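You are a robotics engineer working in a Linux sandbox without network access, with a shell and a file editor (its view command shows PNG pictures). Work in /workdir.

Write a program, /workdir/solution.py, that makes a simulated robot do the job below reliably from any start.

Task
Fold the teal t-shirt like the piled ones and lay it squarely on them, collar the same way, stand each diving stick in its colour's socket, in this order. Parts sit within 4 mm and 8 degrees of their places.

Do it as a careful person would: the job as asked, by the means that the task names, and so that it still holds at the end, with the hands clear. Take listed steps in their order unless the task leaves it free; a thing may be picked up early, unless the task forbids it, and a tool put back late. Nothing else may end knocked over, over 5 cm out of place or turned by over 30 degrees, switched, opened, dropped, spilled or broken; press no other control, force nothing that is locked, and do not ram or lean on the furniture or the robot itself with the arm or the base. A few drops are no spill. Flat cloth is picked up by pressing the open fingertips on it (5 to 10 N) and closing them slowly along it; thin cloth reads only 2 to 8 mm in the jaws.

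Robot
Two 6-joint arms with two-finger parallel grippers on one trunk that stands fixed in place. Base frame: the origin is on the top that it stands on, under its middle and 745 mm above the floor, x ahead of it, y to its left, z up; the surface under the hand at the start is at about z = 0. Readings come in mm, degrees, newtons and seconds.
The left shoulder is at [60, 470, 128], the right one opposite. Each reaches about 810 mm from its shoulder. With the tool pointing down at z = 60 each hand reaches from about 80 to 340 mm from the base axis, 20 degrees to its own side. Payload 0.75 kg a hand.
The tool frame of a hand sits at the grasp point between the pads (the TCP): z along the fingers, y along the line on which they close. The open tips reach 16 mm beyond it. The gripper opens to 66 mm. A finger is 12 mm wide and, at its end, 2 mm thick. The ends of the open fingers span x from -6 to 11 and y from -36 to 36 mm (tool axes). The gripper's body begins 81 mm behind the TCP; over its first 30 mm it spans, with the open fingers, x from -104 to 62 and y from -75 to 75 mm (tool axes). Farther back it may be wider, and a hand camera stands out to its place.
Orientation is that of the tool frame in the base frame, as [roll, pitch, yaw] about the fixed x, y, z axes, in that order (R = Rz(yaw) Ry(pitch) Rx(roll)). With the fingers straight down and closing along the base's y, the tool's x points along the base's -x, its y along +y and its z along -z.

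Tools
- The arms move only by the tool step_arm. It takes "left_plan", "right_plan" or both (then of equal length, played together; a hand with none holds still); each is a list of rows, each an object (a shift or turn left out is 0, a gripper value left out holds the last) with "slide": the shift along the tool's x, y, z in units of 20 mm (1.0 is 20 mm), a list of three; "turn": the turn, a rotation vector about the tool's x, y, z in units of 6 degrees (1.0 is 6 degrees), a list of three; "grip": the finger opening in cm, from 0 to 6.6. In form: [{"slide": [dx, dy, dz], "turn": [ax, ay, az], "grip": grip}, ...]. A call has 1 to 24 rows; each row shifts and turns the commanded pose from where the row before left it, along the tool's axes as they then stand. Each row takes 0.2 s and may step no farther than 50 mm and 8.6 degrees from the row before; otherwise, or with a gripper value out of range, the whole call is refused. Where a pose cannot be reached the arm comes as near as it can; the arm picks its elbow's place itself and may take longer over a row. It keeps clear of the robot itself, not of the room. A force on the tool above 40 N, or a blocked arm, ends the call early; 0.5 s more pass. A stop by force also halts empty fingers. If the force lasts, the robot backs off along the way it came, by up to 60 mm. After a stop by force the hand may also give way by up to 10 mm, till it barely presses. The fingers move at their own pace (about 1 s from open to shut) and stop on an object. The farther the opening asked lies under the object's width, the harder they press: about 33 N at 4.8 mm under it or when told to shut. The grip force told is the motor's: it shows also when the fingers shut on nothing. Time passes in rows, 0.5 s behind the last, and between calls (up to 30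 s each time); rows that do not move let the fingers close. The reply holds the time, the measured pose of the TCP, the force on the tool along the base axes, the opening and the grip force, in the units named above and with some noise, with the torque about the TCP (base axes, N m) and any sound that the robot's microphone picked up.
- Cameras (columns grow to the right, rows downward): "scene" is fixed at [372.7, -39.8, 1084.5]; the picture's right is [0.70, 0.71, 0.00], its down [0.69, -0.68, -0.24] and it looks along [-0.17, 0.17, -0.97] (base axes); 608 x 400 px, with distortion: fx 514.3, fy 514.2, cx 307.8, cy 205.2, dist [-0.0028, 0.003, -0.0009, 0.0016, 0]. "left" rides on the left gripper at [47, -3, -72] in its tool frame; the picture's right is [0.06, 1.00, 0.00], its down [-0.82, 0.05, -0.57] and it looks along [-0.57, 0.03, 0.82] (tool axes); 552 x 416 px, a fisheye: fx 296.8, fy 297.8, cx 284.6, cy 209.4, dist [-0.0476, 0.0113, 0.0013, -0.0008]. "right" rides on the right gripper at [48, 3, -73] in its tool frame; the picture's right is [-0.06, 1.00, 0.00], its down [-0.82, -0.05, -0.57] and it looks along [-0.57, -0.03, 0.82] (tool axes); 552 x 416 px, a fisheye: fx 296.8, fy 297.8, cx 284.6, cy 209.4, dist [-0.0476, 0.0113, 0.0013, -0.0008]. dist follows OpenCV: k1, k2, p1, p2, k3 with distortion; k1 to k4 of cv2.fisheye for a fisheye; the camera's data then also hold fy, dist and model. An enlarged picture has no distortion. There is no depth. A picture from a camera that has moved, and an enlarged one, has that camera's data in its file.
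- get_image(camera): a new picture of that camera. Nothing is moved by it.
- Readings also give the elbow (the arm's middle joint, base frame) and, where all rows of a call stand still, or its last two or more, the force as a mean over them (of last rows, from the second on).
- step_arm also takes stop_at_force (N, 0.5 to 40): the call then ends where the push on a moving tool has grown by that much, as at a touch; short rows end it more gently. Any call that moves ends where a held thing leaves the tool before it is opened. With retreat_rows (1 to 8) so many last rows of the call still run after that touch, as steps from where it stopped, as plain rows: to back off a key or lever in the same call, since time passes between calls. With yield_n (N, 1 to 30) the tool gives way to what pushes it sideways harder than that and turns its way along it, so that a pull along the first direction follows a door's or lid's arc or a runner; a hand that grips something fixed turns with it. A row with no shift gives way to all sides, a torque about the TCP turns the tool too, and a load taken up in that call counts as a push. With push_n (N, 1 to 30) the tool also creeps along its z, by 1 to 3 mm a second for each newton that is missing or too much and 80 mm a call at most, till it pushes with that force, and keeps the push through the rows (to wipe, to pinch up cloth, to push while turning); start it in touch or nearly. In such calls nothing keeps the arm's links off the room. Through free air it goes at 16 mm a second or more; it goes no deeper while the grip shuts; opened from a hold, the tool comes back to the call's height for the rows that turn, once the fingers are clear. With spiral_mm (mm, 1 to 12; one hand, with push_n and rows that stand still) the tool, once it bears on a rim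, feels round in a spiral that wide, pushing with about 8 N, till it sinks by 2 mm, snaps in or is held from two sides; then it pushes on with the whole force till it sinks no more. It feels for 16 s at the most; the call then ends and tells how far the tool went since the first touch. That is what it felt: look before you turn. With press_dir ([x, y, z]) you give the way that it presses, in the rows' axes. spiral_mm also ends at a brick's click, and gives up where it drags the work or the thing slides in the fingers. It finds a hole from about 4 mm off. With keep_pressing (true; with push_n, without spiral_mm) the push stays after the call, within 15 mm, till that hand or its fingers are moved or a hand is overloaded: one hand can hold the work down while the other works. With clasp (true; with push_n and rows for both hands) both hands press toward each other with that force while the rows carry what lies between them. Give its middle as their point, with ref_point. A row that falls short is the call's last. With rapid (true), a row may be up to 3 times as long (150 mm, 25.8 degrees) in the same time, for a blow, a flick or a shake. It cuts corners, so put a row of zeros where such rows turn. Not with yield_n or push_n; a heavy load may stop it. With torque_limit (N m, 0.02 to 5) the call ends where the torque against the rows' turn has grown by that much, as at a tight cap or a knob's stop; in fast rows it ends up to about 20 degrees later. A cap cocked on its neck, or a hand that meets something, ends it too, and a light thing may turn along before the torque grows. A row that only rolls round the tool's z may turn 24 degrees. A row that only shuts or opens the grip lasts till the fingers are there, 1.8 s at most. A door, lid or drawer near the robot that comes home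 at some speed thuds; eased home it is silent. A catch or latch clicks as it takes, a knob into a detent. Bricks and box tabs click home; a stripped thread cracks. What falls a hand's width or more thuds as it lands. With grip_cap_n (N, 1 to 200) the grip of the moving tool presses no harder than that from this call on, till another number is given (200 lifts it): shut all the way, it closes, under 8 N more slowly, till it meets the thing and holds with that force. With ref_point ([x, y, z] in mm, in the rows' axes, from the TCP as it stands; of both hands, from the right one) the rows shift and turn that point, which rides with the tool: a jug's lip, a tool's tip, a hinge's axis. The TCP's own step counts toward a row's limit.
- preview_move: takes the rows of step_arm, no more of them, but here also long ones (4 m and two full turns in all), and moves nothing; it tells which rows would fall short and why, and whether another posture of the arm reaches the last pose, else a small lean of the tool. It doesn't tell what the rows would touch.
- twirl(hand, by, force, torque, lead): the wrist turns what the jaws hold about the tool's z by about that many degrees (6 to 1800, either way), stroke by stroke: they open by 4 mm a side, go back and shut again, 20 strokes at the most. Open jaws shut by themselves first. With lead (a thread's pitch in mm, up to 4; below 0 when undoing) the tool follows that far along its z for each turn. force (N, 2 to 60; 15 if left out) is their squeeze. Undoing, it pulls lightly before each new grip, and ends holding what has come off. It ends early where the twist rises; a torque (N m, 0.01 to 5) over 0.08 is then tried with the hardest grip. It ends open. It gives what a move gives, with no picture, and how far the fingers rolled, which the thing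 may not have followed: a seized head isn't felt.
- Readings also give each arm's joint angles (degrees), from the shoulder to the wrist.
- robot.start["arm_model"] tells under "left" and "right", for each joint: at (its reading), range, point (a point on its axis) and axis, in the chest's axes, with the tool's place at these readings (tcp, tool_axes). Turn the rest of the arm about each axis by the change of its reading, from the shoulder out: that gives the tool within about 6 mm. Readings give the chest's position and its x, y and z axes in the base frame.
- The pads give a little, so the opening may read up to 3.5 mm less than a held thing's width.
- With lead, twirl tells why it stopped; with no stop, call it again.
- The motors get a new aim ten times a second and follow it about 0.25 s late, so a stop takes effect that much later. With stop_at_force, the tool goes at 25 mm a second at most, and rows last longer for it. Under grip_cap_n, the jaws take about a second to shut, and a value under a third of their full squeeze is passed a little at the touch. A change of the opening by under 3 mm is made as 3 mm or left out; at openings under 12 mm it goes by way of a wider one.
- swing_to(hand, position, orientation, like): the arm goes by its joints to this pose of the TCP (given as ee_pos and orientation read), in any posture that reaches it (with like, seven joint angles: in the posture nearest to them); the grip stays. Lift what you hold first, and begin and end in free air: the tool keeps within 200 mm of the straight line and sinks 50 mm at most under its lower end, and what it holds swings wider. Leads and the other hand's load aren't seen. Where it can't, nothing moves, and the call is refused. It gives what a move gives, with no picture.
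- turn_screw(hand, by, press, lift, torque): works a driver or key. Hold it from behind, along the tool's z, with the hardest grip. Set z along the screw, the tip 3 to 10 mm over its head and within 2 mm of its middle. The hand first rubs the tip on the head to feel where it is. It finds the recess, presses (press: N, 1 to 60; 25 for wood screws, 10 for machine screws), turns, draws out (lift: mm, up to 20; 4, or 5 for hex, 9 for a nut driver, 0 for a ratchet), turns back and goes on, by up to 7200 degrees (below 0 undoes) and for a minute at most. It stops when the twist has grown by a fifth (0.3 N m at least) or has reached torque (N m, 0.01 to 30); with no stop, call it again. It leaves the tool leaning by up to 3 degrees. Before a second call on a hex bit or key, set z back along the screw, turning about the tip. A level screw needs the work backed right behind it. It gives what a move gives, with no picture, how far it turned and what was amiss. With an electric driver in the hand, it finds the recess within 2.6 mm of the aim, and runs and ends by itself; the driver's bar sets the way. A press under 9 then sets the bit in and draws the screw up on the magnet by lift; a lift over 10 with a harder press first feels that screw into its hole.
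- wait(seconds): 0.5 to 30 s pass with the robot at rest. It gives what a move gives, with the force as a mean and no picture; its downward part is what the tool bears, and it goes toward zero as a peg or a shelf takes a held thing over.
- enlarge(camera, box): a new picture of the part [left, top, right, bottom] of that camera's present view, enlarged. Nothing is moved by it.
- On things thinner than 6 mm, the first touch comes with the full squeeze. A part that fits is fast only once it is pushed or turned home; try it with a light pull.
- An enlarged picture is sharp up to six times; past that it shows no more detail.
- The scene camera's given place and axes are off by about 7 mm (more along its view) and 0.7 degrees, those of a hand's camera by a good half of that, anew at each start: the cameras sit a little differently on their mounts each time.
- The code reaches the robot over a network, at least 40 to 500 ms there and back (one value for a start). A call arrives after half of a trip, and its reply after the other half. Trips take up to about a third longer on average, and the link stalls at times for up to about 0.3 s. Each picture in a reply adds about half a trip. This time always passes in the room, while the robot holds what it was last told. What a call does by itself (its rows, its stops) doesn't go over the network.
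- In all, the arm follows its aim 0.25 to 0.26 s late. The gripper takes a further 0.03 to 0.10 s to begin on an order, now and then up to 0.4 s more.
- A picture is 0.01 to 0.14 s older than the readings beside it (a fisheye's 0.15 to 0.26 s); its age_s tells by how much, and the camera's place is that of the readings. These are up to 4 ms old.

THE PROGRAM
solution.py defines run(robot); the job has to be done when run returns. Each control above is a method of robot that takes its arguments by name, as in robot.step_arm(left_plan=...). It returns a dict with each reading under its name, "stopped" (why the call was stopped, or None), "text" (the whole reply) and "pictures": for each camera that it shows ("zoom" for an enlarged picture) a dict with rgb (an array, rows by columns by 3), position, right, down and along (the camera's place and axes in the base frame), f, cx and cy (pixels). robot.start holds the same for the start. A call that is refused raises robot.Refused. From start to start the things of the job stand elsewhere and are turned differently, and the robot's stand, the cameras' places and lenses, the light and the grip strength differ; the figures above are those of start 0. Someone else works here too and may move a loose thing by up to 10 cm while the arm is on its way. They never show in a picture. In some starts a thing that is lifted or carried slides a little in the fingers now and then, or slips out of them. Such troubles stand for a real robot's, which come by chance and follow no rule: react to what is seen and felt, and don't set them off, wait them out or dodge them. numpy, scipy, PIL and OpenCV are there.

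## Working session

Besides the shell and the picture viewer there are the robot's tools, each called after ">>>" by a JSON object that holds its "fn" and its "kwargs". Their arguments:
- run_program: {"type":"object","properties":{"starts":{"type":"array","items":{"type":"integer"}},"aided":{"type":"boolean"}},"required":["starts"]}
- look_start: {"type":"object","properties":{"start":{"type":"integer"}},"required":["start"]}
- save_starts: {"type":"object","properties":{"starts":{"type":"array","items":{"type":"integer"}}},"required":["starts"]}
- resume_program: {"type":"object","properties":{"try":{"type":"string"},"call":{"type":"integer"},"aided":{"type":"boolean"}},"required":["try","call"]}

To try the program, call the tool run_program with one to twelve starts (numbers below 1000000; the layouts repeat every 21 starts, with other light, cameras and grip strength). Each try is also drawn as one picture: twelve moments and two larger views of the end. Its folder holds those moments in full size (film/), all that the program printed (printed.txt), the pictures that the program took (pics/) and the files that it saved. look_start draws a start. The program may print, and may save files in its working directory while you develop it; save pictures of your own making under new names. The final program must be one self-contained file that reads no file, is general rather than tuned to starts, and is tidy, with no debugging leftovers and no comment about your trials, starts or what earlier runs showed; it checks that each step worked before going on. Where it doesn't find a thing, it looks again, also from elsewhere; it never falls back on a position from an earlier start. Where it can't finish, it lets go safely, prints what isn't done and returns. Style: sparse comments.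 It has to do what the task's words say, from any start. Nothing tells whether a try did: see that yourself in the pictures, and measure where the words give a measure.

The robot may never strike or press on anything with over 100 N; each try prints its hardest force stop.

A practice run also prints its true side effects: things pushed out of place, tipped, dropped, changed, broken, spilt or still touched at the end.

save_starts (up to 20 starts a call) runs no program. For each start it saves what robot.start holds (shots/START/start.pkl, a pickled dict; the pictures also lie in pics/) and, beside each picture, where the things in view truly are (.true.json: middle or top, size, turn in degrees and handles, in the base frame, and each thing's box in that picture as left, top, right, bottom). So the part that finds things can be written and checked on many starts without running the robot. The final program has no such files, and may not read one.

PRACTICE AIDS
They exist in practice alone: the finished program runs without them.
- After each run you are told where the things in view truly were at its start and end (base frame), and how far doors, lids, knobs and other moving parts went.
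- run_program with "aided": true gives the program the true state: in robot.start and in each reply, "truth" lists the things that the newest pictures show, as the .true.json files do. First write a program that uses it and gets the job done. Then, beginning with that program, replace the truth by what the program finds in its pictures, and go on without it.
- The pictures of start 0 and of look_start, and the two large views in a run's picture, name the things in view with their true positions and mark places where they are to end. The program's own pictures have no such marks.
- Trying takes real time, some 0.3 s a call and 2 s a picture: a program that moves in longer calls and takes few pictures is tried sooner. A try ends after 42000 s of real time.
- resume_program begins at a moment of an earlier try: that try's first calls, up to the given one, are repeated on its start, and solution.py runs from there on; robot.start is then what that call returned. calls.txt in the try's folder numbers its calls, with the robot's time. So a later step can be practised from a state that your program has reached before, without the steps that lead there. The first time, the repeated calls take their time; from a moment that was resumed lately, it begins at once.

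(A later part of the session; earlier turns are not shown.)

```bash
cd /workdir/dev; cat src/d_cloth.py
```

```text
# ---------------------------------------------------------------- handling cloth

DIPS = (-10, 5, 20, 30, 38, 44, 50, 56, 62, 70, 80, 90, 100, 110, 125, 140, 155, 170)
LEANS = vec(list(itertools.product(range(-60, 61, 15), DIPS, range(-80, 81, 20))))
LEAN_FRAMES = vec([aim(twist, dip) @ spin("x", side) for twist, dip, side in LEANS])
TRAIL, COMB = 40.0, 35.0


class Upset(Trouble):
    """The cloth has slipped, or is not where it was seen."""


def off_pile(pile, points):
    s, w = np.moveaxis(pile.local(points), -1, 0)
    return np.maximum(np.abs(s - PILE_LENGTH / 2) - PILE_LENGTH / 2, np.abs(w) - PILE_WIDTH / 2)


class Hands:
    """Pinches cloth, carries it and lets it go. Places are those of the fingertips.

    A grip is a point of the cloth's edge and the direction along which the fingers are to close.
    """

    def __init__(self, rig, pile, refuge, table_end):
        self.rig, self.pile, self.refuge, self.table_end = rig, pile, refuge, table_end

    def spot(self, shirt, edge, depth):
        """Where to pinch: that far inside the edge, clear of the pile's side and of the table's end."""
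        depth = min(depth, shirt.depths.max())
        places, deeper = DESK.xy[shirt.depths >= depth], shirt.depths[shirt.depths >= depth] - depth
        cost = (norm(places - edge, axis=1) + 1.5 * deeper + 120 * (np.abs(off_pile(self.pile, places) - 4) < 18)
                + 60 * (places[:, 0] > self.table_end - 14))
        p = places[(cost < cost.min() + 3) & (norm(places - places[cost.argmin()], axis=1) < 18)].mean(0)
        return at(p, PILE_TOP * (off_pile(self.pile, p) < 0))

    def attitudes(self, hand, path, azimuths, partner=None, last_axis=None, tilt=np.eye(3)):
        """Cost and tool frames of the smoothest clear way along a path that begins with a pinch."""
        arm, steps, total, before = self.rig.arms[hand], [], None, None
        for i, tips in enumerate(path):
            frames = (np.eye(3) if i else tilt) @ spin("z", azimuths[i]) @ LEAN_FRAMES
            places = tips - frames[..., 2] * TIP
            q, ok = arm.comfortable(places, frames)
            hull = hull_of(places, frames)
            gaps = [arm.room(places, frames) - 8, (hull[..., 2] - PILE_TOP * (off_pile(self.pile, hull) < 12)).min(1)]
            if partner is not None:
                gaps.append((((tips + partner[i]) / 2 - hull) @ unit(partner[i] - tips)).min(1) * 1.5 + 6)
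            cost = ((((LEANS - (0, 90, 0)) / (25, 45, 40 if i else 1)) ** 2).sum(1) + 200 * ~ok
                    + 100 * (gaps[0] < 0) + 100 * (gaps[1] < 10) + (np.maximum(22 - vec(gaps), 0) ** 2).sum(0) / 30
                    + np.maximum(42 - q[:, 2], 0) ** 2 / 40)
            if not i:
                above, usable = arm.comfortable(places - frames[..., 2] * 40 + UP * 45, frames)
                cost += 30 * ~usable + np.clip(np.abs(above - q)[:, 3:].max(1) - 20, 0, 40) ** 2 / 50
            if last_axis is not None and i == len(path) - 1:
                cost += 25 * ((frames[..., 2] - last_axis) ** 2).sum(1)
            keep = np.argsort(cost)[:400]
            state = np.c_[q[keep, 3:] / 35, frames[keep].reshape(-1, 9) * 2]
            sums = total[:, None] + cdist(before, state, "sqeuclidean") if i else np.zeros((1, len(keep)))
            steps.append((frames[keep], sums.argmin(0)))
            total, before = sums.min(0) + cost[keep], state
        chosen, k = [], total.argmin()
        for frames, links in reversed(steps):
            chosen.insert(0, frames[k])
            k = links[k]
        return total.min(), chosen

    def gets_at(self, hand, place, closing):
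        return min(self.attitudes(hand, [place + UP * 6], [closing + flip])[0] for flip in (90, -90)) < 100

    def plan(self, shirt, grips, legs, depth, turning, scoop):
        """Cost of a transport, and its legs as poses for each hand; the first of them is the pinch."""
        path, ends = [vec([self.spot(shirt, edge, depth) + UP * (6 + 0.4 * scoop) for edge, _ in grips.values()])], [0, 1]
        for leg in legs:
            for point in vec(leg).reshape(len(leg), -1, 3):
                path += list(np.linspace(path[-1], point, int(norm(point - path[-1], axis=1).max() / 70) + 2)[1:])
            ends.append(len(path))
        path = vec(path)
        path[1:, :, 2] = np.maximum(path[1:, :, 2], (PILE_TOP + 14) * (off_pile(self.pile, path[1:]) < 25))
        line, onward = heading((path[:, 0] - path[:, -1]).T), heading((path[-1] - path[-3])[0])
        last_axis = aim(onward + 180, 90 - TRAIL)[:, 2] if turning else None
        poses, total = {}, 0
        for k, (hand, (_, closing)) in enumerate(grips.items()):
            partner = path[:, 1 - k] if len(grips) > 1 else None
            tilt = turned(np.cross(at(bearing(closing), 0), UP) * scoop)
            cost, frames = min((self.attitudes(hand, path[:, k], closing + flip + line - line[0], partner, last_axis, tilt)
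                                for flip in (90, -90)), key=lambda option: option[0])
            poses[hand], total = [by_tips(p, frame) for p, frame in zip(path[:, k], frames)], total + cost
            self.rig.log('  plan', hand, 'cost', cost, 'far', round(self.rig.arms[hand].distance(path[0, k])), 'dips', [round(np.degrees(np.arcsin(-f[2, 2]))) for f in frames], 'trail', round(np.degrees(np.arcsin(frames[-1][:, 2] @ -at(bearing(onward), 0)))))  #D
        return total, [{hand: poses[hand][i:j] for hand in poses} for i, j in zip(ends, ends[1:])]

    def transport(self, shirt, grips, legs, opening, depth, stride, turning=False, scoop=0.0):
        """Pinch, follow each leg's waypoints (a place for each hand), and let go.

        Where the cloth is turned over, the fingers trail at the end and comb out the pinched edge.
        To take all layers of a thick fold, they lean by the angle scoop, so that one of them gets under it.
        """
        first, *stages = self.plan(shirt, grips, legs, depth, turning, scoop)[1]
        self.pinch(shirt, grips, {hand: poses[0][1] for hand, poses in first.items()}, opening, depth, 6.6 * (scoop > 0))
        for i, stage in enumerate(stages):
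            self.carry({h: [(p + UP * 5 * (i == 0), f) for p, f in poses] for h, poses in stage.items()},
                       stride=stride, rest=3 * (stage is not stages[-1]))
            if turning or stage is stages[-1]:
                self.rig.settle(6, 1, **{hand: poses[-1] for hand, poses in stage.items()})
                self.rig.log('   goal', *[tips_of(p[-1]) for p in stage.values()], 'off', *[self.rig.tips(h) - tips_of(p[-1]) for h, p in stage.items()])  #D
        onward = unit(at(vec(legs[-1][-1]).reshape(-1, 3)[0] - vec(legs[-1][0]).reshape(-1, 3)[0], 0))
        self.release(list(grips), opening * 0.75, onward * COMB * turning)

    def pinch(self, shirt, grips, frames, opening, depth, thickness=0.0):
        rig, seen = self.rig, {}

        def lowered(hand, cloth):
            frame = frames[hand]
            height = 2 + np.abs(frame[2]) @ (9, opening / 2, 0)
            return by_tips(self.spot(cloth, grips[hand][0], depth) + UP * height, frame)

        if not all(rig.arms[hand].reaches(lowered(hand, shirt)) for hand in grips):
            raise Upset("the cloth lies out of reach")
        for hand in sorted(grips, reverse=True):
            p, frame = lowered(hand, shirt)
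            rig.move(**{hand: (p - frame[:, 2] * 40 + UP * 45, frame, opening)}, rest=1)
            seen[hand] = revised(shirt, rig.look(hand), shirt.height)
            rig.log('  hover', hand, rig.joints(hand)[3:], 'edge off', seen[hand].depth(grips[hand][0]), 'shift', (lowered(hand, seen[hand])[0] - p)[:2])  #D
            if seen[hand].depth(grips[hand][0]) > 26 or norm((lowered(hand, seen[hand])[0] - p)[:2]) > 34:
                self.withdraw(list(seen))
                raise Upset("the shirt has been moved")
        empty = list(grips)
        for share in (1, 0.9, 0):
            poses = {hand: lowered(hand, seen[hand]) for hand in empty}
            rig.move(**{h: [(p + at(-50 * frame[2, 1] * frame[:, 1], 25), frame, opening), (p, frame)]
                        for h, (p, frame) in poses.items()})
            if any(norm(rig.pose(h)[0] - p) > 35 for h, (p, _) in poses.items()):
                rig.state('astray', poses)  #D
                break
            for hand, (p, _) in poses.items():
                rig.log('   want', hand, tips_of(poses[hand]), 'at', rig.tips(hand))  #D
                self.close_on(hand, p, opening)
            empty = [hand for hand in empty if not self.holds(hand) or rig.width(hand) < thickness * share]
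            if not empty:
                return
            if share < 1 or not thickness:
                depth, opening = depth + (4 if thickness else 7), min(opening + 14, 60)
            rig.grip(empty, opening, 1)
            rig.move(**{hand: (rig.pose(hand)[0] + UP * 30, frames[hand]) for hand in empty})
        self.release(list(grips), opening)
        raise Upset("the fingers did not take the cloth")

    def close_on(self, hand, goal, opening):
        """Press the open fingertips on the cloth and close them along it."""
        rig = self.rig
        here, frame = rig.pose(hand)
        off = at(goal - here, 0)
        rows = [row(frame.T @ off * min(1, 15 / (norm(off) + 1e-9)))] + [row()] * (4 + int(abs(here[2] - goal[2]) / 6))
        sinking = -frame[2] * abs(frame[2, 1]) * opening / 12
        rows += [row(sinking + ((-1) ** i, 0, 0), opening=opening * i / 4) for i in (3, 2, 1, 0)]
        done = rig.step({hand: rows}, push_n=6, press_dir=(frame.T @ -UP).tolist())
        rig.state('shut', [hand])  #D
        if not done or rig.last[hand + "_grasp_force"] < (3 if rig.width(hand) < 5.5 else 6.5):
            rig.grip([hand], 0, 1)
            rig.state('shut again', [hand])  #D
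        for _ in range(2):
            if rig.last[hand + "_grasp_force"] < 6.5 and 0.9 < rig.width(hand) < 5.5:
                rig.step({hand: [row((1, 0, 0), opening=rig.width(hand)), row((-1, 0, 0), opening=0)]})
                rig.state('shut anew', [hand])  #D

    def holds(self, hand):
        return 0.9 < self.rig.width(hand) < 17

    def carry(self, poses, **options):
        done = self.rig.move(**poses, **options)
        self.rig.state('carried', poses)  #D
        if not done or not all(self.holds(hand) for hand in poses):
            self.put_down(list(poses))
            raise Upset("the shirt slipped out of the fingers")

    def put_down(self, hands):
        """Lay what still hangs from a hand on the free part of the table, with the held corner drawn out."""
        rig, holding = self.rig, [hand for hand in hands if self.holds(hand)][-1:]
        self.release([hand for hand in hands if hand not in holding], 40)
        for hand in holding:
            if rig.tips(hand)[2] > 150:
                rig.move(**{h: park(rig, h) for h in hands if h != hand})
                self.lay_at_refuge(hand, rig.tips(hand)[2] + 60)
            self.release([hand], 40)

    def lay_at_refuge(self, hand, height):
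        """Returns the place where the held corner comes to lie."""
        arm, poses = self.rig.arms[hand], []
        toward, distance = arm.toward(self.refuge), arm.distance(self.refuge)
        for ahead, z, dip in ((60, height, 25), (20, 160, 40), (-110, 45, 55)):
            out = min(distance + ahead, np.sqrt(765 ** 2 - (z - arm.shoulder[2]) ** 2))
            poses.append(by_tips(at(arm.shoulder[:2] + bearing(toward) * out, z), aim(toward, dip)))
        self.rig.move(**{hand: poses})
        return self.rig.tips(hand)[:2]

    def release(self, hands, opening, onward=0):
        if hands:
            self.rig.grip(hands, opening, 1)
            self.withdraw(hands, onward)

    def withdraw(self, hands, onward=0):
        away = {}
        for hand in hands:
            p, frame = self.rig.pose(hand)
            if self.rig.arms[hand].room(p + onward, frame) > 0:
                p = p + onward
            back = p - frame[:, 2] * 25 + UP * 25
            away[hand] = [(p, frame), (back, frame), (at(back - frame[:, 2] * 30, max(back[2] + 40, 160)), frame, 66)]
        self.rig.move(**away, stride=32)
```

```bash
cd /workdir/dev; sed -n 1,250p src/e_shirt.py
```

```text
# ---------------------------------------------------------------- folding the shirt

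LENGTH, HALF_WIDTH, DIAGONAL, FLAT_AREA, SMOOTH_AREA = 428.0, 150.0, 405.0, 112000.0, 122000.0
SLEEVE_FOLD, SLEEVE_AT, SLEEVE_BACK, HEM_FOLD, HEM_AT, CREASE = 65.0, 266.0, -24.0, 58.0, 22.0, 208.0
THIN_PINCH, HEM_PINCH, THICK_PINCH, SCOOP, HALF_APART = 26.0, 34.0, 50.0, 35.0, 66.0
FOLD_CORNER, HEM_ON_SLANT = (215, 70), (124, 251)
TIME_ALLOWED, TIME_TO_FOLD = 33000.0, 4000.0
TIME_ALLOWED = 9300.0  #D
ASIDE = vec(250, 330, 280), aim(-40, 90), 66


def roomiest(margins, xs, ys, angles):
    """The frame whose smallest margins are widest."""
    frames = (Frame((x, y), angle) for x, y, angle in itertools.product(xs, ys, angles))
    best = min(frames, key=lambda frame: np.exp(-np.hstack(margins(frame)) / 15).sum())  #D
    roomiest.margins = np.hstack(margins(best)).round().astype(int).tolist()  #D
    return best  #D
    return min(frames, key=lambda frame: np.exp(-np.hstack(margins(frame)) / 15).sum())  #F


def both(frame, s, w, z):
    """Places for the left and the right hand; s, w and z are each one number or one for each hand."""
    return [at(frame.place(*p[:2]), p[2]) for p in np.broadcast(s, w, z)]


class ShirtJob:
    """Spreads the shirt on its front, folds its sides and its lower half, and turns it over onto the pile."""

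    def __init__(self, rig, marks):
        self.rig, self.left, self.right = rig, rig.arms["left"], rig.arms["right"]
        self.deadline = rig.started + TIME_ALLOWED
        rig.move(right=park(rig, "right"))
        self.pile = find_pile(rig)
        self.sticks = vec([p[:2] + (0, d) for p in marks.values() for d in (-60, 0, 60)])
        self.look([(330, -430), (330, -200)])
        self.edge = table_edge(self.shirt.views)
        self.lane = roomiest(self.lane_margins, range(90, 240, 10), range(-440, -100, 10), range(0, 31, 3))
        rig.log('lane', self.lane.origin, self.lane.angle, 'edge', self.edge, roomiest.margins)  #D
        self.bed = roomiest(self.bed_margins, range(360, 480, 10), range(-180, -40, 10), range(70, 91, 5))
        rig.log('bed', self.bed.origin, self.bed.angle, roomiest.margins)  #D
        self.slant = roomiest(self.slant_margins, range(200, 440, 15), range(-560, -300, 15), range(40, 81, 5))
        rig.log('slant', self.slant.origin, self.slant.angle, roomiest.margins)  #D
        self.hands = Hands(rig, self.pile, self.lane.place(270, 40), self.edge)
        self.lead, self.hem_near, self.draws, self.sleeves = None, None, 0, vec(0, 0)

    def spare_reach(self, points):
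        """How much farther the left hand could pinch; beside the pile it has to stay steep to clear it."""
        ways = vec(points).reshape(-1, 2) - self.left.shoulder[:2]
        distances = norm(ways, axis=1)
        camera = self.left.shoulder[:2] + ways * (1 - 112 / distances)[:, None]
        return np.where(off_pile(self.pile, camera) < 20, 708, 746) - distances

    def spare_for_two(self, body):
        """How much reach the left hand has left when it helps to fold the hem up to the shoulders."""
        return self.spare_reach(body.place(16, 58))[0], 768 - self.left.distance(body.place(385, 58))

    def in_reach(self, places, reach):
        """Places for both hands, shifted as far as the left one needs."""
        way = self.left.shoulder - places[0]
        return places + at(unit(way[:2]), 0) * max(norm(way[:2]) - np.sqrt(reach ** 2 - way[2] ** 2), 0)

    def lane_margins(self, lane):
        """The lane is where the shirt is folded: it starts in the middle of the hem and runs toward the collar."""
        corners = self.pile.places([(s, w) for s in (0, PILE_LENGTH) for w in (-PILE_WIDTH / 2, PILE_WIDTH / 2)])
        return (self.spare_reach(lane.places([(18, 139), FOLD_CORNER])) + (0, 30), vec(self.spare_for_two(lane)) + 12,
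                (norm(lane.places([(5, -140), (5, -100), (5, -60)]) - self.right.shoulder[:2], axis=1).min() - 150) * 2,
                self.edge + vec(5, 30) - lane.places([(410, -60), (320, -230)])[:, 0],
                lane.local(corners)[:, 1].min() - HALF_WIDTH + 5,
                lane.local(self.sticks)[:, 1].min() - HALF_WIDTH,
                off_pile(self.pile, lane.places([(230, 195), (320, 230)])).min() / 2 + 45,
                660 - self.right.distance(lane.place(300, 220)),
                lane.place(20, 132)[0] - 85)

    def bed_margins(self, bed):
        """The bed is where the heap is drawn out into a long bundle: it starts at the bundle's head."""
        head, tail = bed.places([(0, 0), (-410, 0)])
        return (self.spare_reach(head) + 10, off_pile(self.pile, head) - 20, norm(self.sticks - head, axis=1).min() - 25,
                self.edge - 130 - tail[0], self.edge - 50 - head[0], 45 - abs(head[0] - 380) / 5, 30 - head[1] / 10,
                bed.angle / 2)

    def slant_margins(self, slant):
        """The slant is where the shirt is laid by its diagonal: from a corner of the hem to a point of the neck."""
        neck, hem, hanging, sleeve, tail = slant.places([(DIAGONAL, 0), HEM_ON_SLANT, (0, 265), (420, 170), (-20, 0)])
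        return (self.spare_reach([neck, hem]) - (-5, 15), off_pile(self.pile, [neck, hem]) - (25, 45),
                norm(hanging) - 160, hem[0] - 92, self.right.distance(hanging) - 130, self.edge - 15 - neck[0],
                norm(self.sticks - neck, axis=1).min() - 30, off_pile(self.pile, sleeve) / 4 + 40,
                55 - abs(slant.angle - 26 - self.lane.angle) / 2, self.right.distance(tail) - 155)

    def look(self, spots=None):
        rig = self.rig
        if norm(rig.pose("left")[0] - ASIDE[0]) > 40:
            rig.move(left=ASIDE)
        spots = self.lane.places([(60, 20), (300, 110), (280, -130)]) if spots is None else spots
        relief = 5 + PILE_TOP * (off_pile(self.pile, DESK.xy) < -6)
        self.shirt = survey(rig, "right", spots, pick_shirt, relief, [(300, 0), (300, -620), (250, 200), (450, -300)])
        if self.shirt is None:
            raise Trouble("the teal t-shirt was not found")
        t = rig.truth.get('teal t-shirt')  #D
        if t: rig.log('   TRUE', vec(t['own_corners']).astype(int).tolist(), t['neck'], {k: v for k, v in t.items() if k not in ('own_corners', 'neck', 'name', 'corners', 'centre', 'box')})  #D
        return self.look_at_pile() if off_pile(self.pile, self.shirt.middle) < 15 else self.shirt

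    def look_at_pile(self):
        """Look straight down the pile's corners, where something may hang over."""
        rig, spots = self.rig, self.pile.places([(15, 100), (15, -100), (PILE_LENGTH, -100), (PILE_LENGTH, 100)])
        relief = PILE_TOP + np.interp(self.pile.local(DESK.xy)[..., 0], (0, PILE_LENGTH), (4, 22))
        relief *= np.interp(off_pile(self.pile, DESK.xy), (40, 70), (1, 0.1))
        rig.move(left=ASIDE)
        views = [look_at(rig, "right", at(spot, PILE_TOP), 400) for spot in spots[1:3]]
        rig.move(right=park(rig, "right"))
        views += [look_at(rig, "left", at(spot, PILE_TOP + 4), 400) for spot in spots]
        self.shirt = survey(rig, "left", [], pick_shirt, relief, views=views) or self.shirt
        rig.move(left=ASIDE)
        return self.shirt

    def corners_toward(self, frame, way):
        """The shirt's left and right corner at its near (-1) or far (1) end."""
        return [self.shirt.farthest(vec(way, side) @ frame.axes) for side in (1, -1)]

    def neck_point(self, collar):
        """The point of the neck from which the shirt comes to lie on its front."""
        self.draws = 0
        return collar.place(0, -NECK_POINT if face_up(self.shirt) else NECK_POINT)

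    def draw_out(self):
        """Hang the shirt from a corner and lay it down lengthwise; tells whether the right hand could do so.

        If it cannot get at that corner, the left hand brings it over instead. The shirt comes down trailing on the
        camera's side of the hand: it turns over if it was pinched the other way round, or if the wrist rolls.
        """
        hands, shirt, bed = self.hands, self.shirt, self.bed
        piled, usual = off_pile(self.pile, shirt.middle) < -50, Frame(self.pile.origin, self.pile.angle + 180)
        collar = (find_collar(shirt, 75, 4.2, usual, 70, 35) or usual) if piled else find_collar(shirt, 110, 2.7)
        lead, self.lead = self.lead if collar is None else self.neck_point(collar), None
        if lead is not None and any(norm(shirt.outline[i] - lead) < 60 for i, _ in shirt.corners(0.45)):
            gaps = norm(shirt.outline - lead, axis=1)
            peak = shirt.farthest(unit(lead - shirt.middle), gaps < max(45, gaps.min() + 15))
        else:
            peak = find_peak(shirt)
        out, tail = heading(peak - shirt.middle), bed.place(-410, 0)
        opening, depth = (34, 12) if piled else (55, 19)
        spot = hands.spot(shirt, peak, depth)
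        hand = "right" if hands.gets_at("right", spot, out + 90) or not hands.gets_at("left", spot, out + 90) else "left"
        options = [hands.attitudes(hand, [spot + UP * 6], [out + flip]) for flip in (0, 180)]
        turn_over = lead is not None and face_up(shirt)
        flipped = options[1][0] - options[0][0] < (40 if turn_over else -8)
        frame = options[int(flipped)][1][0]
        self.rig.log('DRAW OUT', hand, peak, out, 'lead', lead, 'collar', find_collar.best, [round(o[0]) for o in options], 'over', turn_over, 'flipped', flipped)  #D
        hands.pinch(shirt, {hand: (peak, out + 90)}, {hand: frame}, opening, depth, 2.2)
        if hand == "left":
            hands.carry({"left": [(at(peak, 220), frame)]})
            self.lead = hands.lay_at_refuge("left", 490)
            hands.release(["left"], 45)
            self.look([self.lead, hands.refuge + (0, -80)])
            return False
        toward, roll = self.right.toward(tail), 0
        if lead is not None and flipped != turn_over:
            roll = np.copysign(155, self.rig.joints("right")[[3, 5]].sum())
        hands.carry({"right": [(at(peak, 200), frame), (at(tail, 500), aim(toward, 10, roll))]}, rest=2)
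        hands.carry({"right": [(at(tail, 430), aim(toward, 20, roll)),
                               (at(bed.place(-80, 0), 90), aim(bed.angle - 55, 55, roll)),
                               (at(bed.origin, 30), aim(bed.angle - 45, 65, roll))]}, stride=40)
        hands.release(["right"], 45)
        self.draws, self.lead = self.draws + 1, bed.place(20, 0)
        self.look(bed.places([(-100, 0), (-310, 0)]))
        return True

    def ends_of_bundle(self):
        """Its head, and the corner of its tail that is diagonally opposite when the shirt's back is up."""
        head = self.shirt.farthest(bearing(self.bed.angle))
        return head, self.shirt.farthest(bearing(heading(self.shirt.middle - head) + 36))

    def lay_by_diagonal(self, head, tail):
        """Hang the shirt between a point of its neck and a corner of its hem; laid down sideways, it shows the hem."""
        shirt = self.shirt
        ends = vec([self.hands.spot(shirt, p, 14) for p in (head, tail)])
        span, across = min(norm(ends[0] - ends[1]) - 6, DIAGONAL + 10), heading(head - tail) + 90
        self.rig.log('DIAGONAL', head, tail, span)  #D
        spanned = lambda w, z: both(self.slant, (span, 0), w, z)
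        self.hands.transport(shirt, {"left": (head, across), "right": (tail, across)},
                             [[ends + UP * 130, spanned(200, 330), spanned(265, 330)],
                              [spanned(265, 280), spanned(0, 25)]], 38, 14, 40)
        # Should the hem not show, the same end gets a second chance; after that the ends take turns.
        self.lead = self.slant.place(span + 15 if self.draws == 1 else -15, 0)
        self.hem_near = Frame(self.slant.place(-15, 0), self.slant.angle - 21), 66
        self.look(self.slant.places([(100, 130), (320, 90)]))

    def lay_by_hem(self, hem):
        """Hang the shirt from the corners of its hem and lay it down in the lane."""
        depth = THIN_PINCH / 2 - 2
        half, spot = norm(hem[0] - hem[1]) / 2, self.hands.spot(self.shirt, hem[0], depth)
        half = np.clip(half - depth, min(half + 5, 128), 139)
        if (self.spare_reach(hem[0])[0] < -15 or norm(spot[:2] - hem[0]) > 32
                or not self.hands.gets_at("left", spot, heading(hem[0] - hem[1]) - 90)):
            hem = self.fetch(hem)
        along = heading(hem[0] - hem[1]) - 90
        start = vec([at(self.shirt.inset(p, depth) + bearing(along) * 25, 100) for p in hem])
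        self.rig.log('HEM', hem[0], hem[1], norm(hem[0] - hem[1]), 'half', half)  #D
        spanned = lambda s, z: self.in_reach(both(self.lane, s, (half, -half), z), 792)
        lifting = [spanned(s, z) for s, z in ((200, 300), (320, 430), (430, 445), (500, 430))]
        laying = [spanned(s, z) for s, z in ((500, 290), (420, 230), (80, 50), (18, 22))]
        self.hands.transport(self.shirt, {"left": (hem[0], along), "right": (hem[1], along)},
                             [[start] + lifting, laying], THIN_PINCH, depth, 40)
        self.lead, self.hem_near = None, (Frame(self.lane.place(0, -HALF_WIDTH), self.lane.angle), 110)
        self.look()

    def fetch(self, hem):
        """The right hand takes the hem's left corner to the left hand, if need be onto the pile; returns the hem."""
        shirt, places = self.shirt, DESK.xy[::4, ::4].reshape(-1, 2)
        handy = (self.spare_reach(places) > 30) & (places[:, 0] > 125) & (np.abs(off_pile(self.pile, places) - 8) > 62)
        cost = (norm(places - hem[0], axis=1) + 3 * np.maximum(315 - norm(places - hem[1], axis=1), 0)
                + 2 * np.maximum(shirt.depths[::4, ::4].ravel() + 15, 0) + 1e4 * ~handy)
        to, outward = places[cost.argmin()], unit(unit(hem[0] - hem[1]) + unit(hem[0] - shirt.middle))
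        level = PILE_TOP * (off_pile(self.pile, to) < 0)
        self.rig.log('FETCH', hem[0], to - hem[0], 'to', to, level)  #D
        way = [at(hem[0], level + 60), at(to - outward * 70, level + 75), at(to, level + 20)]
        self.hands.transport(shirt, {"right": (hem[0], heading(outward) + 90)}, [way], 30, 12, 30)
        shirt = self.look([to, shirt.middle, hem[1]])
        corners = shirt.outline[[i for i, _ in shirt.corners(0.45)]]
        gaps = cdist([to + outward * 12, to + unit(hem[1] - to) * min(norm(hem[1] - to), 290)], corners)
        self.rig.log('  fetched', gaps.min(1, initial=np.inf))  #D
        if (gaps.min(1, initial=np.inf) > (45, 140)).any():
            raise Upset("the hem was lost")
        return corners[gaps.argmin(1)]

    def flat_frame(self, hem, skew):
        """The frame of a shirt that lies spread out, with the neck's points at s = LENGTH; else None."""
        middle, square = (hem[0] + hem[1]) / 2, heading(hem[0] - hem[1]) - 90
        collar = find_collar(self.shirt, 150, 4.6, Frame(middle + bearing(square) * (LENGTH - 10), square), 75, 18)
        self.rig.log('collar', collar and (collar.origin, collar.angle, norm(collar.origin - middle), heading(collar.origin - middle)), find_collar.best, 'square', square, 'area', self.shirt.area)  #D
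        if collar is None or self.shirt.area < FLAT_AREA or norm(collar.origin - middle) < LENGTH - 48:
            return None
        axis = heading(collar.origin - middle)
        if (max(abs(wrap(a - axis)) for a in (square, collar.angle)) > skew
                or abs(Frame(middle, axis).local(self.shirt.middle)[1]) > 26):
            return None
        angle = axis + wrap(collar.angle - axis) / 3
        return Frame(collar.origin - bearing(angle) * LENGTH, angle)

    def folds_left(self):
        return (self.deadline - time.time()) / TIME_TO_FOLD

    def spread(self):
        """Returns the frame of the shirt once it lies flat on its front."""
        self.hem_near, drapes, choosy = None, 0, self.folds_left() > 3
        while self.folds_left() > 0:
            hem = self.hem_near and find_hem(self.shirt, *self.hem_near)
            if drapes and self.shirt.area > FLAT_AREA:
                hem = self.corners_toward(self.lane, -1)
```

```bash
cd /workdir/dev; sed -n 250,470p src/e_shirt.py; cat src/z_main.py; cat build.py
```

```text
                hem = self.corners_toward(self.lane, -1)
            body = hem and self.flat_frame(hem, 11 + 3 * drapes)
            if body: self.rig.log('  body', body.origin, body.angle, 'reach', self.spare_reach(body.place(*FOLD_CORNER)), self.spare_for_two(body), 'face up', face_up(self.shirt))  #D
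            if body and (face_up(self.shirt) or choosy and self.shirt.area < SMOOTH_AREA):
                hem, choosy, self.lead = None, False, self.neck_point(Frame(body.place(LENGTH, 0), body.angle))
            elif body and self.spare_reach(body.place(*FOLD_CORNER))[0] > -75:
                return body
            elif drapes and not body:
                collar = find_collar(self.shirt, 110, 3.3)
                self.rig.log('  any collar', collar and (collar.origin, collar.angle), find_collar.best)  #D
                if collar is not None and (drapes > 1 or abs(wrap(collar.angle - self.lane.angle)) > 60):
                    hem, self.lead = None, self.neck_point(collar)
            self.hem_near = hem and (Frame(hem[1], heading(hem[0] - hem[1]) - 90), 130)
            try:
                if hem is None or drapes > 1:
                    self.hem_near, drapes = None, 0
                    if self.draw_out():
                        self.lay_by_diagonal(*self.ends_of_bundle())
                else:
                    drapes += 1
                    self.lay_by_hem(hem)
            except Upset as upset:  #D
                self.rig.log('UPSET', upset)  #D
            except Upset:  #F
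                self.look()
        raise Trouble("the t-shirt could not be spread out")

    def follow(self, body, radius=30, turn=18):
        """The body's frame, moved along with the collar."""
        collar = find_collar(self.shirt, 75, 3.6, Frame(body.place(LENGTH, 0), body.angle), radius, turn)
        self.rig.log('  follow', collar and body.local(collar.origin), collar and collar.angle - body.angle, find_collar.best)  #D
        s, w = body.local(self.shirt.outline).T  #D
        self.rig.log('  sides', [(int(w[abs(s - x) < 8].max()), int(w[abs(s - x) < 8].min())) for x in range(15, 420, 48) if (abs(s - x) < 8).any()], 's', s.min(), s.max())  #D
        if collar is None:
            return body
        angle = collar.angle if abs(wrap(collar.angle - body.angle)) > 18 else body.angle
        return Frame(collar.origin - bearing(angle) * LENGTH, angle)

    def persist(self, step, body):
        """Carry out a step of the folding; it is tried again where the shirt has merely moved or been missed."""
        for _ in range(3):
            area, middle = self.shirt.area, self.shirt.middle
            try:
                return step(body)
            except Upset as upset:  #D
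                self.rig.log('UPSET', upset)  #D
            except Upset:  #F
                shift = self.look().middle - middle
                body = self.follow(Frame(body.origin + shift * (norm(shift) > 30), body.angle), 50, 40)
                if abs(self.shirt.area / area - 1) > 0.22:
                    break
        self.lead = self.neck_point(Frame(body.place(LENGTH, 0), body.angle))
        raise Upset("the folding came undone")

    def fold_in(self, body, side, edge, line, least, height, back):
        """Turn the cloth at a point of the edge over the line w = line, and carry it at least that far past it."""
        depth = THIN_PINCH / 2 - 2
        s, w = body.local(self.hands.spot(self.shirt, edge, depth))
        free = side * (w - line) - THIN_PINCH / 2
        radius, middle = (free + max(free, least)) / 2, line - side * max(least - free, 0) / 2
        self.rig.log('FOLD', side, 'at', s, w, 'line', line, 'free', free, 'to', middle - side * radius)  #D
        arc = [at(body.place(max(s, 28) - back * (1 - share) / 2, middle + side * radius * share), z)
               for share, z in ((0.7, 14 + radius / 2), (0, 14 + radius * 0.75), (-0.7, height + radius * 0.35), (-1, height))]
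        self.hands.transport(self.shirt, {"right": (edge, body.angle - side * 90)}, [arc], THIN_PINCH, depth, 28, True)

    def fold_flaps(self, body, edges, lines, leasts, height, back=0):
        folds = [fold for fold in zip((1, -1), edges, lines, leasts) if fold[0] * (body.local(fold[1])[1] - fold[2]) > 26]
        for fold in folds:
            self.fold_in(body, *fold, height, back)
        if folds:
            self.look(body.places([(95, 0), (325, 0)]))
            body = self.follow(body)
        return body

    def fold_sides(self, body):
        s, w = body.local(self.shirt.outline).T
        middle = np.clip((w[s < s.min() + 100].max() + w[s < s.min() + 100].min()) / 2, -10, 10)
        edges = [self.shirt.farthest(side * body.axes[1], np.abs(s - body.local(corner)[0] - HEM_AT) < 6)
                 for side, corner in zip((1, -1), self.corners_toward(body, -1))]
        self.sleeves = np.maximum(self.sleeves, [(side * w[np.abs(s - SLEEVE_AT - 20) < 8]).max() for side in (1, -1)])
        return self.fold_flaps(body, edges, (middle + HEM_FOLD, middle - HEM_FOLD), (48, 48), 16)

    def fold_sleeves(self, body):
        """The sides have drawn the sleeves inward, so these are carried by the length they had lying flat."""
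        s = body.local(self.shirt.outline)[:, 0]
        edges = [self.shirt.farthest(side * body.axes[1], np.abs(s - SLEEVE_AT) < 6) for side in (1, -1)]
        self.rig.log('  sleeves', self.sleeves)  #D
        lengths = np.clip(self.sleeves - THIN_PINCH + 2 - SLEEVE_FOLD, 70, 134)
        return self.fold_flaps(body, edges, (SLEEVE_FOLD, -SLEEVE_FOLD), lengths, 20, SLEEVE_BACK)

    def end_grips(self, frame, way, depth):
        """Grips for both hands at the shirt's near (-1) or far (1) end, and the s and w of the pinches."""
        s, w = frame.local(self.shirt.outline).T
        end = w[way * s > (way * s).max() - 55]
        if np.ptp(end) > 90:
            middle, apart = (end.max() + end.min()) / 2, np.clip(np.ptp(end) / 2 - 20, 52, HALF_APART)
            grips = {hand: (self.shirt.farthest(way * frame.axes[0], np.abs(w - middle - side * apart) < 4),
                            frame.angle + 180 * (way > 0))
                     for hand, side in (("left", 1), ("right", -1))}
            s, w = frame.local([self.hands.spot(self.shirt, edge, depth) for edge, _ in grips.values()]).T
            if w[0] - w[1] > 66:
                return grips, s, w
        raise Upset("the shirt's end is not square")

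    def swung(self, body, near_end):
        """Where the right hand should draw the near end, so that the shirt swings toward the left hand."""
        collar, length = body.place(LENGTH, 0), norm(body.place(LENGTH, 0) - near_end)

        def trailing(end):
            return Frame(end.origin - unit(collar - end.origin) * (LENGTH - length), heading(collar - end.origin))

        def margins(end):
            moved, s = trailing(end), LENGTH - length
            drag, aside = norm(collar - end.origin) - length, abs(Frame(near_end, heading(collar - near_end)).local(end.origin)[1])
            return (self.spare_reach(moved.places([(s + 16, 60), (max(s, CREASE) + 20, 66)])),
                    self.spare_for_two(moved)[1] + 10 + s, end.origin[0] - 70, self.right.distance(moved.place(s + 16, -55)) - 160,
                    off_pile(self.pile, moved.places([(x, 84) for x in np.linspace(s, LENGTH, 20)])).min() * 2,
                    drag - 0.35 * aside, 45 - (drag + aside) / 5)

        return trailing(roomiest(margins, near_end[0] + np.arange(-120, 1, 5), near_end[1] + np.arange(-30, 141, 5), [0]))

    def draw_nearer(self, body):
        """Bring the folded shirt within the left hand's reach."""
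        for allowed in (12, 20):
            _, s, w = self.end_grips(body, -1, 16)
            short = -min(self.spare_reach(body.place(s[0], w[0]))[0], self.spare_for_two(body)[1] + 6 + max(s[0] - 60, 0))
            if short < allowed:
                break
            edge = self.shirt.farthest(-body.axes[0], np.abs(body.local(self.shirt.outline)[:, 1] - w.mean()) < 4)
            length, moved = norm(body.place(LENGTH, 0) - edge), self.swung(body, edge)
            self.rig.log('NEARER', s, w, short, 'to', moved.origin, moved.angle, roomiest.margins)  #D
            way = [at(edge + body.axes[0] * 35, length / 6), at(moved.place(LENGTH - length * 0.92 + 30, 0), length / 4),
                   at(moved.place(LENGTH - length + 30, 0), 18)]
            self.hands.transport(self.shirt, {"right": (edge, body.angle)}, [way], 36, 16, 25)
            self.look(moved.places([(95, 0), (325, 0)]))
            body = self.follow(moved, 60)
        return body

    def fold_half(self, body):
        body, depth = self.draw_nearer(body), HEM_PINCH / 2 - 2
        grips, s, w = self.end_grips(body, -1, depth)
        root = s + HEM_PINCH / 2
        run, shift = 2 * (CREASE - root), self.end_grips(body, 1, depth)[2].mean() - w.mean()
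        self.rig.log('HALF', s, w, 'to', root + run, 'shift', shift)  #D
        arc = [self.in_reach(both(body, root + run * f, w + shift * f, 24 + run.mean() * z), 778)
               for f, z in ((0.08, 0.12), (0.28, 0.31), (0.5, 0.38), (0.72, 0.31), (0.92, 0.13), (1, 0))]
        self.hands.transport(self.shirt, grips, [arc], HEM_PINCH, depth, 35, True)
        self.look([body.place(CREASE + 110, 0)])
        return self.follow(body)

    def lay_on_pile(self, body):
        """Hang the folded shirt from its fold and draw it onto the pile."""
        collar = Frame(body.place(LENGTH, 0), body.angle)
        s, w = collar.local(self.shirt.outline).T
        end = w[s < s.min() + 55]
        frame = Frame(collar.origin, collar.angle - heading((200, (end.max() + end.min()) / 2)))
        s, w = frame.local(self.shirt.outline).T
        length, width, depth = -s.min(), np.ptp(w), THICK_PINCH / 2 * np.cos(np.radians(SCOOP))
        self.rig.log('TRANSFER', 'size', length, width, 'angle', frame.angle - collar.angle)  #D
        if abs(length - PILE_LENGTH) > 50 or abs(width - PILE_WIDTH) > 50:
            raise Upset("the folded shirt is out of shape")
        grips, s, w = self.end_grips(frame, -1, depth)
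        free, onto = -s - 6, Frame(self.pile.place(-3, 12.5), self.pile.angle - 3.7)
        top, end = PILE_TOP + free + 45, free + (PILE_LENGTH - length) / 2 + 8
        lifting = [self.in_reach(both(frame, s + ahead, w, z), 750) for ahead, z in ((35, 75), (80, 175), (100, top))]
        lifting.append(both(onto, 30, w, top))
        laying = [both(onto, end * f, w, PILE_TOP + free * z) for f, z in ((0.2, 0.86), (0.5, 0.58), (0.76, 0.3))]
        laying.append(both(onto, end, w, PILE_TOP + 24))
        ways = [[lifting + [both(onto, start, w, top), both(onto, start, w, PILE_TOP + free + min(start * 0.6, 0))], laying]
                for start in (-25, -5, 15)]
        costs = [self.hands.plan(self.shirt, grips, legs, depth, True, SCOOP)[0] + 25 * i for i, legs in enumerate(ways)]
        self.rig.log('  grips', s, w, 'free', free, 'costs', vec(costs))  #D
        self.hands.transport(self.shirt, grips, ways[np.argmin(costs)], THICK_PINCH, depth, 30, True, SCOOP)
        self.look_at_pile()

    def turn_onto_pile(self, body):
        rig = self.rig
        body = self.draw_nearer(body)
        rig.move(right=park(rig, "right"))
        self.pile = self.hands.pile = find_pile(rig, self.pile.place(PILE_LENGTH / 2, 0))
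        rig.move(left=ASIDE)
        self.lay_on_pile(body)

    def flaw(self):
        """The worst flaw of the shirt's shape and of its place on the pile; 1 is the limit."""
        shirt, size = self.shirt, vec(PILE_LENGTH, PILE_WIDTH)
        frame = squared(shirt.outline, self.pile.angle)[0]
        own, placed = frame.local(shirt.outline), self.pile.local(shirt.outline) - (PILE_LENGTH / 2, 0)
        overhang = np.r_[placed.max(0), -placed.min(0)] - np.tile(size / 2, 2)
        collar = find_collar(shirt, 75, 4.2, Frame(frame.origin, frame.angle + 180), 55, 30)
        sun = coloured(shirt.rgb, "yellow") & shirt.mask
        shape = np.inf if collar is None or not face_up(shirt) else vec(
            *np.abs(np.ptp(own, axis=0) - size) / 22, (1 - shirt.area / np.ptp(own, axis=0).prod()) / 0.18,
            abs(frame.local(collar.origin)[1]) / 22, abs(wrap(collar.angle - frame.angle - 180)) / 13,
            abs(frame.local(DESK.xy[sun].mean(0))[1]) / 17, creases(shirt, sun, frame) / 1350)
        place = vec(overhang.max() / 13, -overhang.min() / 22, abs(wrap(frame.angle - self.pile.angle)) / 8)
        self.rig.log('RESULT', 'size', np.ptp(own, axis=0), 'overhang far,left,near,right', overhang, 'angle', frame.angle - self.pile.angle, 'shape l,w,fill,collar,turn,sun,crease', shape * 100, 'place', place * 100, find_collar.best)  #D
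        self.rig.log('   TRUE', self.rig.truth.get('teal t-shirt'), self.rig.truth.get('folded white t-shirt'))  #D
        for swing, slant in ((-50, 55), (0, 62)): look_at(self.rig, 'left', at(self.pile.place(115, 0), 55), 270, swing, slant, lowest=110); self.rig.log('oblique')  #D
        self.rig.move(left=ASIDE)  #D
        return max(np.max(shape), place.max())

    def run(self):
        """A shirt that ends up untidy is taken off the pile and folded afresh."""
        for attempt in itertools.count():  #D
            self.rig.log('ATTEMPT', attempt)  #D
        while True:  #F
            try:
                body, self.sleeves = self.spread(), vec(0, 0)
                for step in (self.fold_sides, self.fold_sleeves, self.fold_half, self.turn_onto_pile):
                    body = self.persist(step, body)
                if self.flaw() < 1.1:  #D
                if self.flaw() < 1.04 + 0.26 / max(self.folds_left(), 1):  #F
                    return
            except Upset as upset:  #D
                self.rig.log('UPSET', upset)  #D
            except Upset:  #F
                self.look()
            if self.folds_left() < 0.42:  #D
            if self.folds_left() < 0.7:  #F
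                raise Trouble("the t-shirt does not lie neatly on the pile")


# ---------------------------------------------------------------- the job

def stand_clear(rig):
    """Open the fingers and take both hands out of the way."""
    for hand in ("right", "left"):
        p, frame = rig.pose(hand)
        if rig.width(hand) < 30:
            rig.grip([hand], 40, 1)
        rig.move(**{hand: [(at(p, max(p[2], 240)), frame), park(rig, hand)]})


def run(robot):
    rig, marks, shirt = Rig(robot), {}, None
    for part in ("t-shirt", "diving sticks"):
        if part != "t-shirt" and time.time() - rig.t0 > 10300: break  #D
        try:
            marks = marks or calibrate(rig)
            if part == "t-shirt":
                shirt = ShirtJob(rig, marks)
                shirt.run()
            else:
                StickJob(rig, marks, shirt and shirt.pile).run()
        except (Trouble, robot.Refused) as trouble:
            rig.log('TROUBLE', trouble)  #D
            print(f"Not done ({part}): {trouble}")
        except Exception as e:  #D
            import traceback; rig.log(traceback.format_exc()); print('EXC', repr(e)[:100], [(x.name, x.lineno) for x in traceback.extract_tb(e.__traceback__)][-2:])  #D
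        stand_clear(rig)
    rig.log('END', [(n, t.get('centre'), t.get('tilt')) for n, t in rig.truth.items()])  #D
"""build.py [final] : joins src/*.py into solution.py; lines tagged #D are for development, #F for the final file"""
import sys,glob,re
final='final' in sys.argv; extra=[a for a in sys.argv[1:] if a.endswith('.py')]
src=''.join(open(f).read() for f in sorted(glob.glob('/workdir/dev/src/*.py'))+extra)
out=[]
for l in src.split('\n'):
    if l.endswith('#D'):
        if not final: out.append(l)
    elif l.endswith('#F'):
        if final: out.append(l[:-2].rstrip())
    else: out.append(l)
txt='\n'.join(out)
if final: txt=re.sub(r'\n{3,}(?=[ ]+\S)','\n\n',re.sub(r'\n{4,}','\n\n\n',txt))
open('/workdir/solution.py','w').write(txt)
if not final: open('/workdir/dev/sol.py','w').write(txt)
```

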